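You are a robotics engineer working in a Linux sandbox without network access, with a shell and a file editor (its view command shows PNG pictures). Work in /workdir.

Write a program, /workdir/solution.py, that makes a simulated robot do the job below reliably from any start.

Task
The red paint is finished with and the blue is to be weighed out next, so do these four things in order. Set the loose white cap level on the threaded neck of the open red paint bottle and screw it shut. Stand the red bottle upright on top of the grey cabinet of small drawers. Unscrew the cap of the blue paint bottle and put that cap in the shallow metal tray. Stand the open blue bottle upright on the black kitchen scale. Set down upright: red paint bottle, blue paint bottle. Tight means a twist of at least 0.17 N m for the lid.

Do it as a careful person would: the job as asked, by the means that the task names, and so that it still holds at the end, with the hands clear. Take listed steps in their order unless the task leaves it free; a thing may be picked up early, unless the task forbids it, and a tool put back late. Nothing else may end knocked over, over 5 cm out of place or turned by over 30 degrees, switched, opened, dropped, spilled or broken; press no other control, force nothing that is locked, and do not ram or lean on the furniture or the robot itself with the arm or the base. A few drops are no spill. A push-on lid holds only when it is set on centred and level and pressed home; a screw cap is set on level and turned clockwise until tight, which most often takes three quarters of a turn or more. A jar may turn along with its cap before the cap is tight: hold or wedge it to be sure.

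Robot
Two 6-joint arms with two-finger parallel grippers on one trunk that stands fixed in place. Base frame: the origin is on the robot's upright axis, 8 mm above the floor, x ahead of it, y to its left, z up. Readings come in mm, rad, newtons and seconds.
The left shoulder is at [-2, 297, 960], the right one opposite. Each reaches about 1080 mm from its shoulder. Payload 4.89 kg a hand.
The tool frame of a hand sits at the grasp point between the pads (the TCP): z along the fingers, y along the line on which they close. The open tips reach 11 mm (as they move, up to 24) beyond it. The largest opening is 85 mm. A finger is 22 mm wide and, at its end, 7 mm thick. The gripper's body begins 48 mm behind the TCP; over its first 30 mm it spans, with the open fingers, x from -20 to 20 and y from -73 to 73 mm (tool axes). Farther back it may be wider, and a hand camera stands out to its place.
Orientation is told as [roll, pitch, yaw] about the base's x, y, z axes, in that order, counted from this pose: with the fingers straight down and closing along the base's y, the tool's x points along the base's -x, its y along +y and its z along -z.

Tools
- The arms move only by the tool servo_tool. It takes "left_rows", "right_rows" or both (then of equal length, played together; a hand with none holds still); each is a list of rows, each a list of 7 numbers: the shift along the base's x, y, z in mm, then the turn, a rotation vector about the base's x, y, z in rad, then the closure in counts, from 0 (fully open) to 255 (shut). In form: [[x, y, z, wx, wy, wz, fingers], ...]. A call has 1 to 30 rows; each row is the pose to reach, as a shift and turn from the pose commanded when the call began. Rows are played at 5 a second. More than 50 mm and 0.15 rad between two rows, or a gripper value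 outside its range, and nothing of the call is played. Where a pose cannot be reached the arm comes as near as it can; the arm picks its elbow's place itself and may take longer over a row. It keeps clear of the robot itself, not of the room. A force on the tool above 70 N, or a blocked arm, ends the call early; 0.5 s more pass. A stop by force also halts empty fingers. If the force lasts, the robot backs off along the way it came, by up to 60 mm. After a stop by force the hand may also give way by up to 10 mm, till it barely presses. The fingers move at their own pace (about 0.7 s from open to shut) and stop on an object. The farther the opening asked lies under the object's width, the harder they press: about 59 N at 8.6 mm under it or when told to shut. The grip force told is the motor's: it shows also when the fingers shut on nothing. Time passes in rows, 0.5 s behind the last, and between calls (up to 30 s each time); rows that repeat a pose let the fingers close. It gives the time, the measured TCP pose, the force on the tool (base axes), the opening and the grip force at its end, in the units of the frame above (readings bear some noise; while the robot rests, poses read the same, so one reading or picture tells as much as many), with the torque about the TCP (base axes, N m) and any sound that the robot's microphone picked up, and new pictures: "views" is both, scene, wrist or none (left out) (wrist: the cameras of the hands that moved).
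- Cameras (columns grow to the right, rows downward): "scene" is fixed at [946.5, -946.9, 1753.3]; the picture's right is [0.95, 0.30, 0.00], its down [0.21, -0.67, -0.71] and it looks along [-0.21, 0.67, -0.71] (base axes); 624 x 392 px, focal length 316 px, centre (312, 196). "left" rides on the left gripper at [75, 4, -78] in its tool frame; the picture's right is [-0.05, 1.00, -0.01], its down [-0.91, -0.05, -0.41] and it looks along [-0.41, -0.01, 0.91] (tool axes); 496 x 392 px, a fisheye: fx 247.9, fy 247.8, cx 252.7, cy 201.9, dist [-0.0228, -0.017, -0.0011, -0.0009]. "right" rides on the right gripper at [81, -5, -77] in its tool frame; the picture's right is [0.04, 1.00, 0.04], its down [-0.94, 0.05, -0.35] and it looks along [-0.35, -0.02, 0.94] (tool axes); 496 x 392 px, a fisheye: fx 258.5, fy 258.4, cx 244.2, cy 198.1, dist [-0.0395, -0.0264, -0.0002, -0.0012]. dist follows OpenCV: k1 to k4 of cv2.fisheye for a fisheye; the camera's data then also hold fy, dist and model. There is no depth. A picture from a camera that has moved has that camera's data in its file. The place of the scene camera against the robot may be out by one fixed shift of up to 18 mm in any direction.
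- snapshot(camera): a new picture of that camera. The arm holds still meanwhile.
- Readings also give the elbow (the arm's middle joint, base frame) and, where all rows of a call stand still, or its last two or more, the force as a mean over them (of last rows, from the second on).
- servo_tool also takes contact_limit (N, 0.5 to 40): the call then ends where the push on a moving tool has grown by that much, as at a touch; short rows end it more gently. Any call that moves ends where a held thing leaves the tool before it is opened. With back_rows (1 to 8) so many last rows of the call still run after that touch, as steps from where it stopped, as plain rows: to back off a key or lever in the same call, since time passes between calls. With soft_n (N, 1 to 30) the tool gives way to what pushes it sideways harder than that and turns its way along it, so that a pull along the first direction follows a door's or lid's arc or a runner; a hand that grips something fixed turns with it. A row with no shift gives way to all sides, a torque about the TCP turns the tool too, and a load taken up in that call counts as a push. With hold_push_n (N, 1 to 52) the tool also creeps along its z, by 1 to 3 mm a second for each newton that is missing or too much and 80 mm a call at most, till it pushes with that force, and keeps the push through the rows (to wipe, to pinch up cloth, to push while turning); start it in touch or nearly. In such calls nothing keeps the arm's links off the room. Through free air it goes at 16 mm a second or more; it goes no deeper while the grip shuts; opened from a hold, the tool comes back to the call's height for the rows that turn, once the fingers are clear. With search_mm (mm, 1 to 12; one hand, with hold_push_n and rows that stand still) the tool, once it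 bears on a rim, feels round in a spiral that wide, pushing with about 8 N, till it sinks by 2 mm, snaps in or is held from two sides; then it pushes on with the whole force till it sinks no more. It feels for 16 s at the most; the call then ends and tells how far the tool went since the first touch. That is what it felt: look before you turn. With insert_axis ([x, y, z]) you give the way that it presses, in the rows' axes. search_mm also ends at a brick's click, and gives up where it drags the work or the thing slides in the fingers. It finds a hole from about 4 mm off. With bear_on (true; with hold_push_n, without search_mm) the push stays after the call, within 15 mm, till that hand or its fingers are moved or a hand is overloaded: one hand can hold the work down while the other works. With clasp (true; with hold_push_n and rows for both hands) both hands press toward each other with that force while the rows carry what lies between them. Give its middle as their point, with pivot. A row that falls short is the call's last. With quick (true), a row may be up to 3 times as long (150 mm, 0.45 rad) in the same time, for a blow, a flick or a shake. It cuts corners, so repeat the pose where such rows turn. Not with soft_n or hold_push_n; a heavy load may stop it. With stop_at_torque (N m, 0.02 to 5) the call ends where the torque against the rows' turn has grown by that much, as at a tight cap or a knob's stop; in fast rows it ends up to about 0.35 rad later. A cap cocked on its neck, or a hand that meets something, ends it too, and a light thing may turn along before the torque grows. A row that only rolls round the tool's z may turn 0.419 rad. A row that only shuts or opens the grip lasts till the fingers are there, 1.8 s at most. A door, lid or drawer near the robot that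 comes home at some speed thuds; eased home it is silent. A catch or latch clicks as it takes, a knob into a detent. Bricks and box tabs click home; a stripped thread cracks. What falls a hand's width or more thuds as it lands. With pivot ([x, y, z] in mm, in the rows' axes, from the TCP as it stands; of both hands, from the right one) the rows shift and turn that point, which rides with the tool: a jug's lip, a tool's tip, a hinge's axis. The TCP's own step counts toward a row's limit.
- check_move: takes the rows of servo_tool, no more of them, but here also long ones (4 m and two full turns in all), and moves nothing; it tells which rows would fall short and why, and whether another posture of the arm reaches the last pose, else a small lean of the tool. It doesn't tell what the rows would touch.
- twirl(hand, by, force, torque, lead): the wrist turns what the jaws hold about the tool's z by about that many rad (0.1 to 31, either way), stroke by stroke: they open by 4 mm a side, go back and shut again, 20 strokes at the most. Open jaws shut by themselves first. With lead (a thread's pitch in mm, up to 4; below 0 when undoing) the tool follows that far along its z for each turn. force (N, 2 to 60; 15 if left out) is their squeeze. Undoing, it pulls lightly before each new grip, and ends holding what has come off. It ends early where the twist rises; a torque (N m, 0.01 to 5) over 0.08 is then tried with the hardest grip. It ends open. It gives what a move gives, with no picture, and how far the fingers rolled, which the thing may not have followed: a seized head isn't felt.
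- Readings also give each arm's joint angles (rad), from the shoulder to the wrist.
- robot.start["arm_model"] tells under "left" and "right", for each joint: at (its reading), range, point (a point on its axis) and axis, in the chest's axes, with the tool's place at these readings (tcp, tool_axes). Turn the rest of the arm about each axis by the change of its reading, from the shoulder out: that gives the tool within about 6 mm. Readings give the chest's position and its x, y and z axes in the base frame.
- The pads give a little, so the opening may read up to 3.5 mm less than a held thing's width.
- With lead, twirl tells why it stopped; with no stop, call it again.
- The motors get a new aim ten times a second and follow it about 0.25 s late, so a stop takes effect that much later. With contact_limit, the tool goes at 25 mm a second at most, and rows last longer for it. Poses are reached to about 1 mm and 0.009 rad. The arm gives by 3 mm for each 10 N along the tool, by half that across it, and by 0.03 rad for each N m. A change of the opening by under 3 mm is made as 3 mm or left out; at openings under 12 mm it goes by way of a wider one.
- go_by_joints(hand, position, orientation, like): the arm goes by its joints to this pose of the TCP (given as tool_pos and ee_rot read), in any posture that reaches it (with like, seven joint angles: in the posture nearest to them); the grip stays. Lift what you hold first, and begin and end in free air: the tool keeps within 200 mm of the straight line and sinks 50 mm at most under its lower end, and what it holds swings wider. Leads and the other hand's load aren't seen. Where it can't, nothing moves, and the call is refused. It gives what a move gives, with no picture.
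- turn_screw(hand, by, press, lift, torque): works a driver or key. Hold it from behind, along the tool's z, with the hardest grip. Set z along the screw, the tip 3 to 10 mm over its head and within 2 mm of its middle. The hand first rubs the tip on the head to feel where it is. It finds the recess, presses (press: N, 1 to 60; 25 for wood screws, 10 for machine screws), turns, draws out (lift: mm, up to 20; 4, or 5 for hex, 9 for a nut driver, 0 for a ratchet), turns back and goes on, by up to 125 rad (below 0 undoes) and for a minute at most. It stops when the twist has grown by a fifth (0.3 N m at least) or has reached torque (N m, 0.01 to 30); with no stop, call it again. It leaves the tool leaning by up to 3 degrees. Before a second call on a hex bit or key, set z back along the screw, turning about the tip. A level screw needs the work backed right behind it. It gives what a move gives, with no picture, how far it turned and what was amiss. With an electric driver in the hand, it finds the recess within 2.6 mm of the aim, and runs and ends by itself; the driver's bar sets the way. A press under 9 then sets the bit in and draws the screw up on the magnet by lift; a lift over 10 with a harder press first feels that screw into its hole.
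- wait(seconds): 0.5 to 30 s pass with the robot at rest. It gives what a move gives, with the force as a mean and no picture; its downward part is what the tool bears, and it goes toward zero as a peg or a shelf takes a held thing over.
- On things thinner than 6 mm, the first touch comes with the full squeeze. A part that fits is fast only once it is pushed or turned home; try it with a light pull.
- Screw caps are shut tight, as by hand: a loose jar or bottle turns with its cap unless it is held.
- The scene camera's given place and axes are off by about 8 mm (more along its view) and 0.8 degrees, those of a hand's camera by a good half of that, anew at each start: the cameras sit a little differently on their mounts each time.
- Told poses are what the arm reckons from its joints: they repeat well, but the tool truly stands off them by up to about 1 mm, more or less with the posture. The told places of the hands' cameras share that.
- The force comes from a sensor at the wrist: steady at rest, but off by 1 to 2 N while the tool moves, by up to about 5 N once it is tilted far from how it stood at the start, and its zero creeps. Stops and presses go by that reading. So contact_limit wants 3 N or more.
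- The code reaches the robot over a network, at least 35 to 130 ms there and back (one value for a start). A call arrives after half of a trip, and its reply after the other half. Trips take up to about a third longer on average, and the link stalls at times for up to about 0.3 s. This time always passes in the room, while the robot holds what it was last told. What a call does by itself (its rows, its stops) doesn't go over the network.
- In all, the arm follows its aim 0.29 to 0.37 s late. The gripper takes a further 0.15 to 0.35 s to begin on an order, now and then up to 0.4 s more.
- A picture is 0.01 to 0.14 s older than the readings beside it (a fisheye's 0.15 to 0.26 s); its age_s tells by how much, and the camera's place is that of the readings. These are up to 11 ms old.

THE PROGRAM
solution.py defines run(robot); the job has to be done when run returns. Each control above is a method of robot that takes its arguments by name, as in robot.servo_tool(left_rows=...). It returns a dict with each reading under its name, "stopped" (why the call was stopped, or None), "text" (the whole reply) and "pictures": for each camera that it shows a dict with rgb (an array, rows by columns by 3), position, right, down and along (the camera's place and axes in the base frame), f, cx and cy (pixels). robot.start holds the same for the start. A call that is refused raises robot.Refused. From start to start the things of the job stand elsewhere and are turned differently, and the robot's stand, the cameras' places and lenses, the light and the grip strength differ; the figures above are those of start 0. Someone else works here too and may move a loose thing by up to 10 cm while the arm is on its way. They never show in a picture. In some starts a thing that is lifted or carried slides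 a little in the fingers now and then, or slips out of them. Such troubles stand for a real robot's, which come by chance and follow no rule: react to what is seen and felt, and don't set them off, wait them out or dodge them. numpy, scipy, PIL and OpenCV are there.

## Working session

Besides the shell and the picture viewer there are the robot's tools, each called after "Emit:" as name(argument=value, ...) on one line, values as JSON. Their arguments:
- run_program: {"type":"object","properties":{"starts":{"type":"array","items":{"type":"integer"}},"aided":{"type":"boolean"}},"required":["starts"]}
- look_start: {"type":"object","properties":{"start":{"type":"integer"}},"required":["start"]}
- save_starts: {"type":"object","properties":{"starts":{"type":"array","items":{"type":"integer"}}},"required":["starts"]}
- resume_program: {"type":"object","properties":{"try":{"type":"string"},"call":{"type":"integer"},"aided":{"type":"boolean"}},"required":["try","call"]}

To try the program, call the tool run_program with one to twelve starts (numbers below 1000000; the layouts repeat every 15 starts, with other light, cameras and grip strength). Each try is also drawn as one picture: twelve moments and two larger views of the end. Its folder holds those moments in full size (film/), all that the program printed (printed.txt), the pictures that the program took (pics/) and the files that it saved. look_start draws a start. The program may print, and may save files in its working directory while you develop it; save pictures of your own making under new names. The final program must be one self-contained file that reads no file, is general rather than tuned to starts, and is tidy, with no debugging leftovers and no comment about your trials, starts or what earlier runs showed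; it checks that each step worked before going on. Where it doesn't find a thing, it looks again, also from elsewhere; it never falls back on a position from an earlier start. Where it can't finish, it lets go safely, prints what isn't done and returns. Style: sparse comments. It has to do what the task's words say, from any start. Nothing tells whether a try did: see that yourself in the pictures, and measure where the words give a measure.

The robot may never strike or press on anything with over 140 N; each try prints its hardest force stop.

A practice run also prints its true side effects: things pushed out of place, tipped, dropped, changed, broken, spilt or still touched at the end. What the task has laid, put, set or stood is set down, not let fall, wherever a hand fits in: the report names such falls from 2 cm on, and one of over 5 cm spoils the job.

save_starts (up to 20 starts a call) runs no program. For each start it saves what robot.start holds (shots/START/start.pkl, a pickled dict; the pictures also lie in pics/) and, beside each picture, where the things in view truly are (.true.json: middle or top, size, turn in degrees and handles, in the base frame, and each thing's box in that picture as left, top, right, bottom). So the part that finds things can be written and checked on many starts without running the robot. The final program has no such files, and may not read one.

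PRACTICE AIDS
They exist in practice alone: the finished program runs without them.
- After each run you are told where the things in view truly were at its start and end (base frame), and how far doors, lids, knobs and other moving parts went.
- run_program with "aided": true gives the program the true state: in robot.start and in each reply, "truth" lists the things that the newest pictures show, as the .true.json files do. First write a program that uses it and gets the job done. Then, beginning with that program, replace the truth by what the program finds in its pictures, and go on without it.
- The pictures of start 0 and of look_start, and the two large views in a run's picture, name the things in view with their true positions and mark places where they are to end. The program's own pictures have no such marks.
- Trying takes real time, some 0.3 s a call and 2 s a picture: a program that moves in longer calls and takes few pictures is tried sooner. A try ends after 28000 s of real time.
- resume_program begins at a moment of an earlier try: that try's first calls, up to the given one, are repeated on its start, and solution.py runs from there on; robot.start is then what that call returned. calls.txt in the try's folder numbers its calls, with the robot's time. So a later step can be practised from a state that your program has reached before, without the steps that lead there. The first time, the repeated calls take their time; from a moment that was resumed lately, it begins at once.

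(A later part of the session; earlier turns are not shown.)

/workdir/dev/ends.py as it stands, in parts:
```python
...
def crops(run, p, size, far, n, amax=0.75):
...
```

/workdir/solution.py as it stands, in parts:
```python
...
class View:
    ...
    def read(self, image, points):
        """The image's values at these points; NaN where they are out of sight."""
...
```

View /tmp/ends.png

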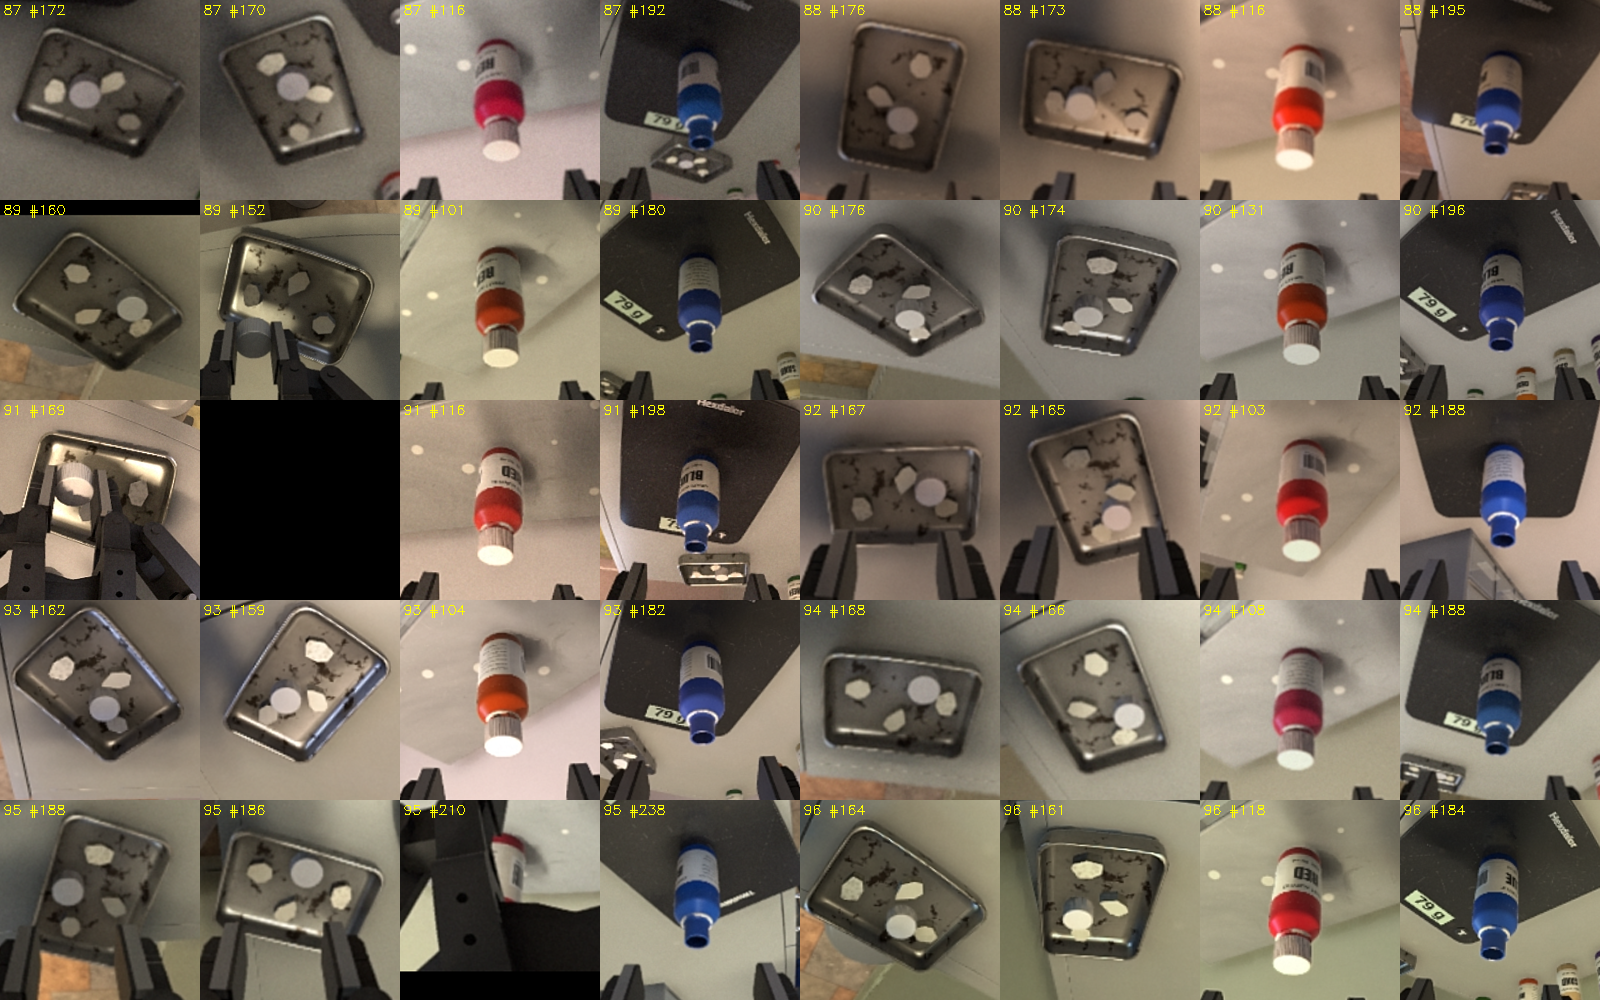

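View /tmp/m.png

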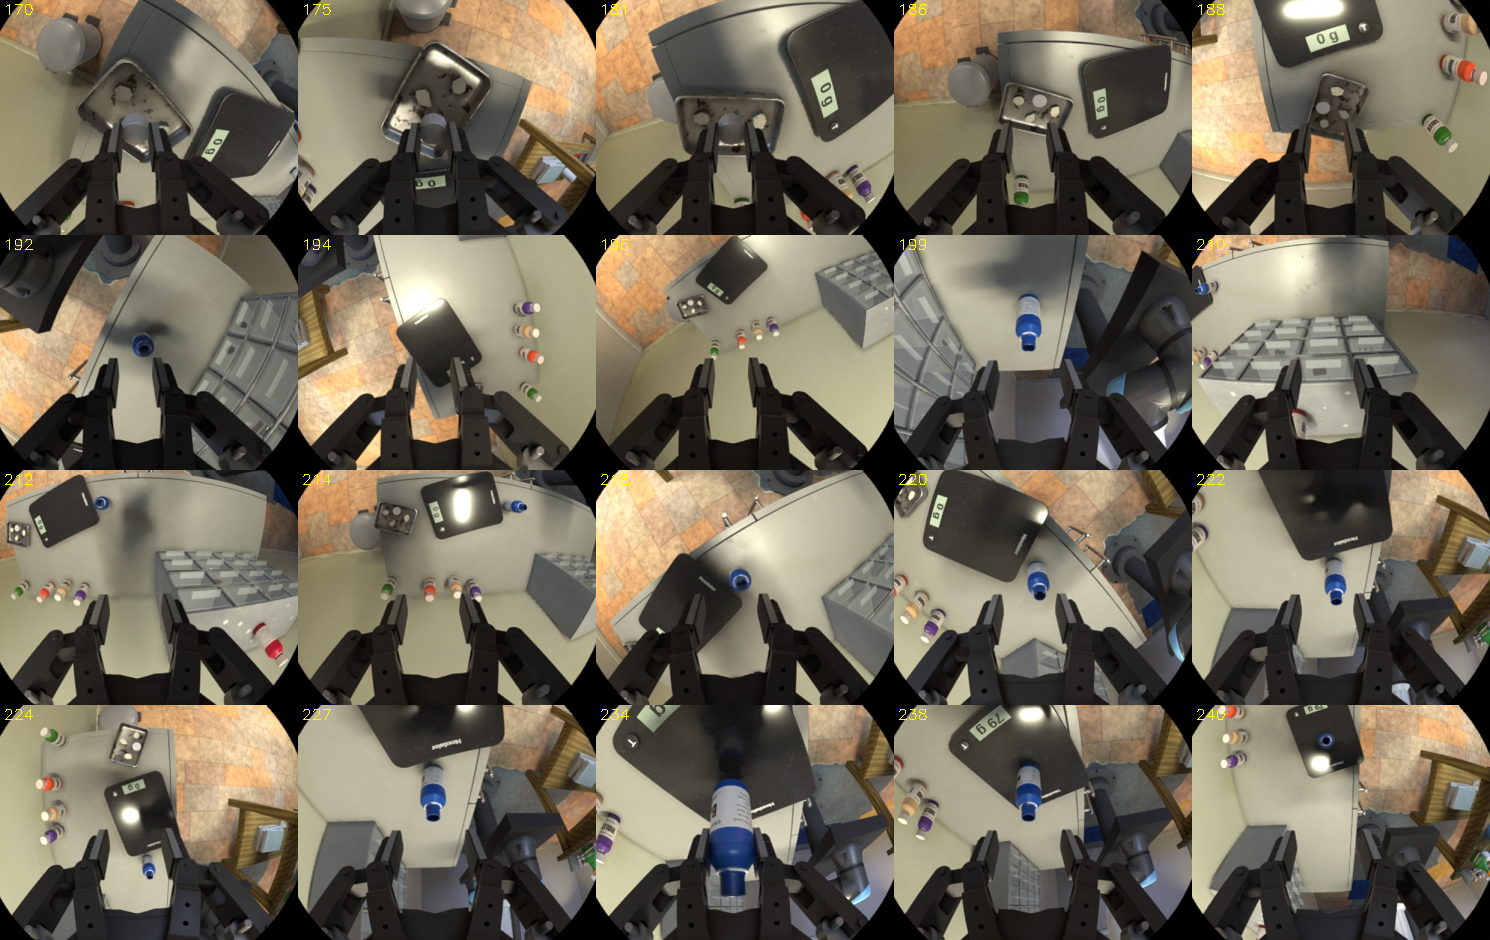

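```bash
cd /workdir && python3 - <<'E'
import sys; sys.argv=['x','037','91:1120,-474,812:734,75,1150:926,-346,868']
exec(open('dev/ends.py').read())
cv2.imwrite('/tmp/m.png',np.hstack(crops('runs/037_start91',[1120,-474,812],160,340,3,0.8)+crops('runs/037_start95',[633,-423,1155],150,260,2)))
E
cmp solution.py solution_v2.py && cmp solution.py runs/037_start96/solution.py && echo same; grep -nE "truth|open\(|pickle|imwrite|sleep|start [0-9]|TODO|debug" solution.py; grep -n "print(\|#" solution.py | cut -c1-150; grep -n "^import\|^from" solution.py
```

```text
same
690:# Bodies of revolution: (from height, radius, to height, radius, shade); a shade of 0 is background.
1402:    # Holding a bottle while its cap is turned
1489:    # Caps
1591:    # The steps
1652:            print("In doubt: the cap was set down in the tray, but does not show there")
1686:                print(f"{step.__name__}: {trouble}")
1692:                    print(f"recovering: {trouble}")
1705:            print("Not done:", "; ".join(text for _, text in steps[i:]))
1707:    print("Done.")
7:from dataclasses import dataclass, field, replace
8:from itertools import product
10:import cv2
11:import numpy as np
12:from scipy.optimize import least_squares, minimize
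13:from scipy.sparse import coo_matrix, csgraph
14:from scipy.spatial.transform import Rotation
```

View /tmp/m.png

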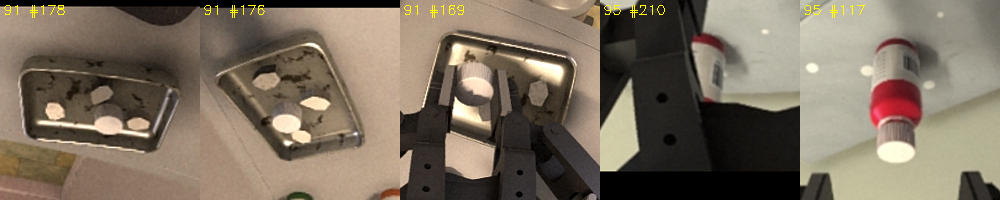

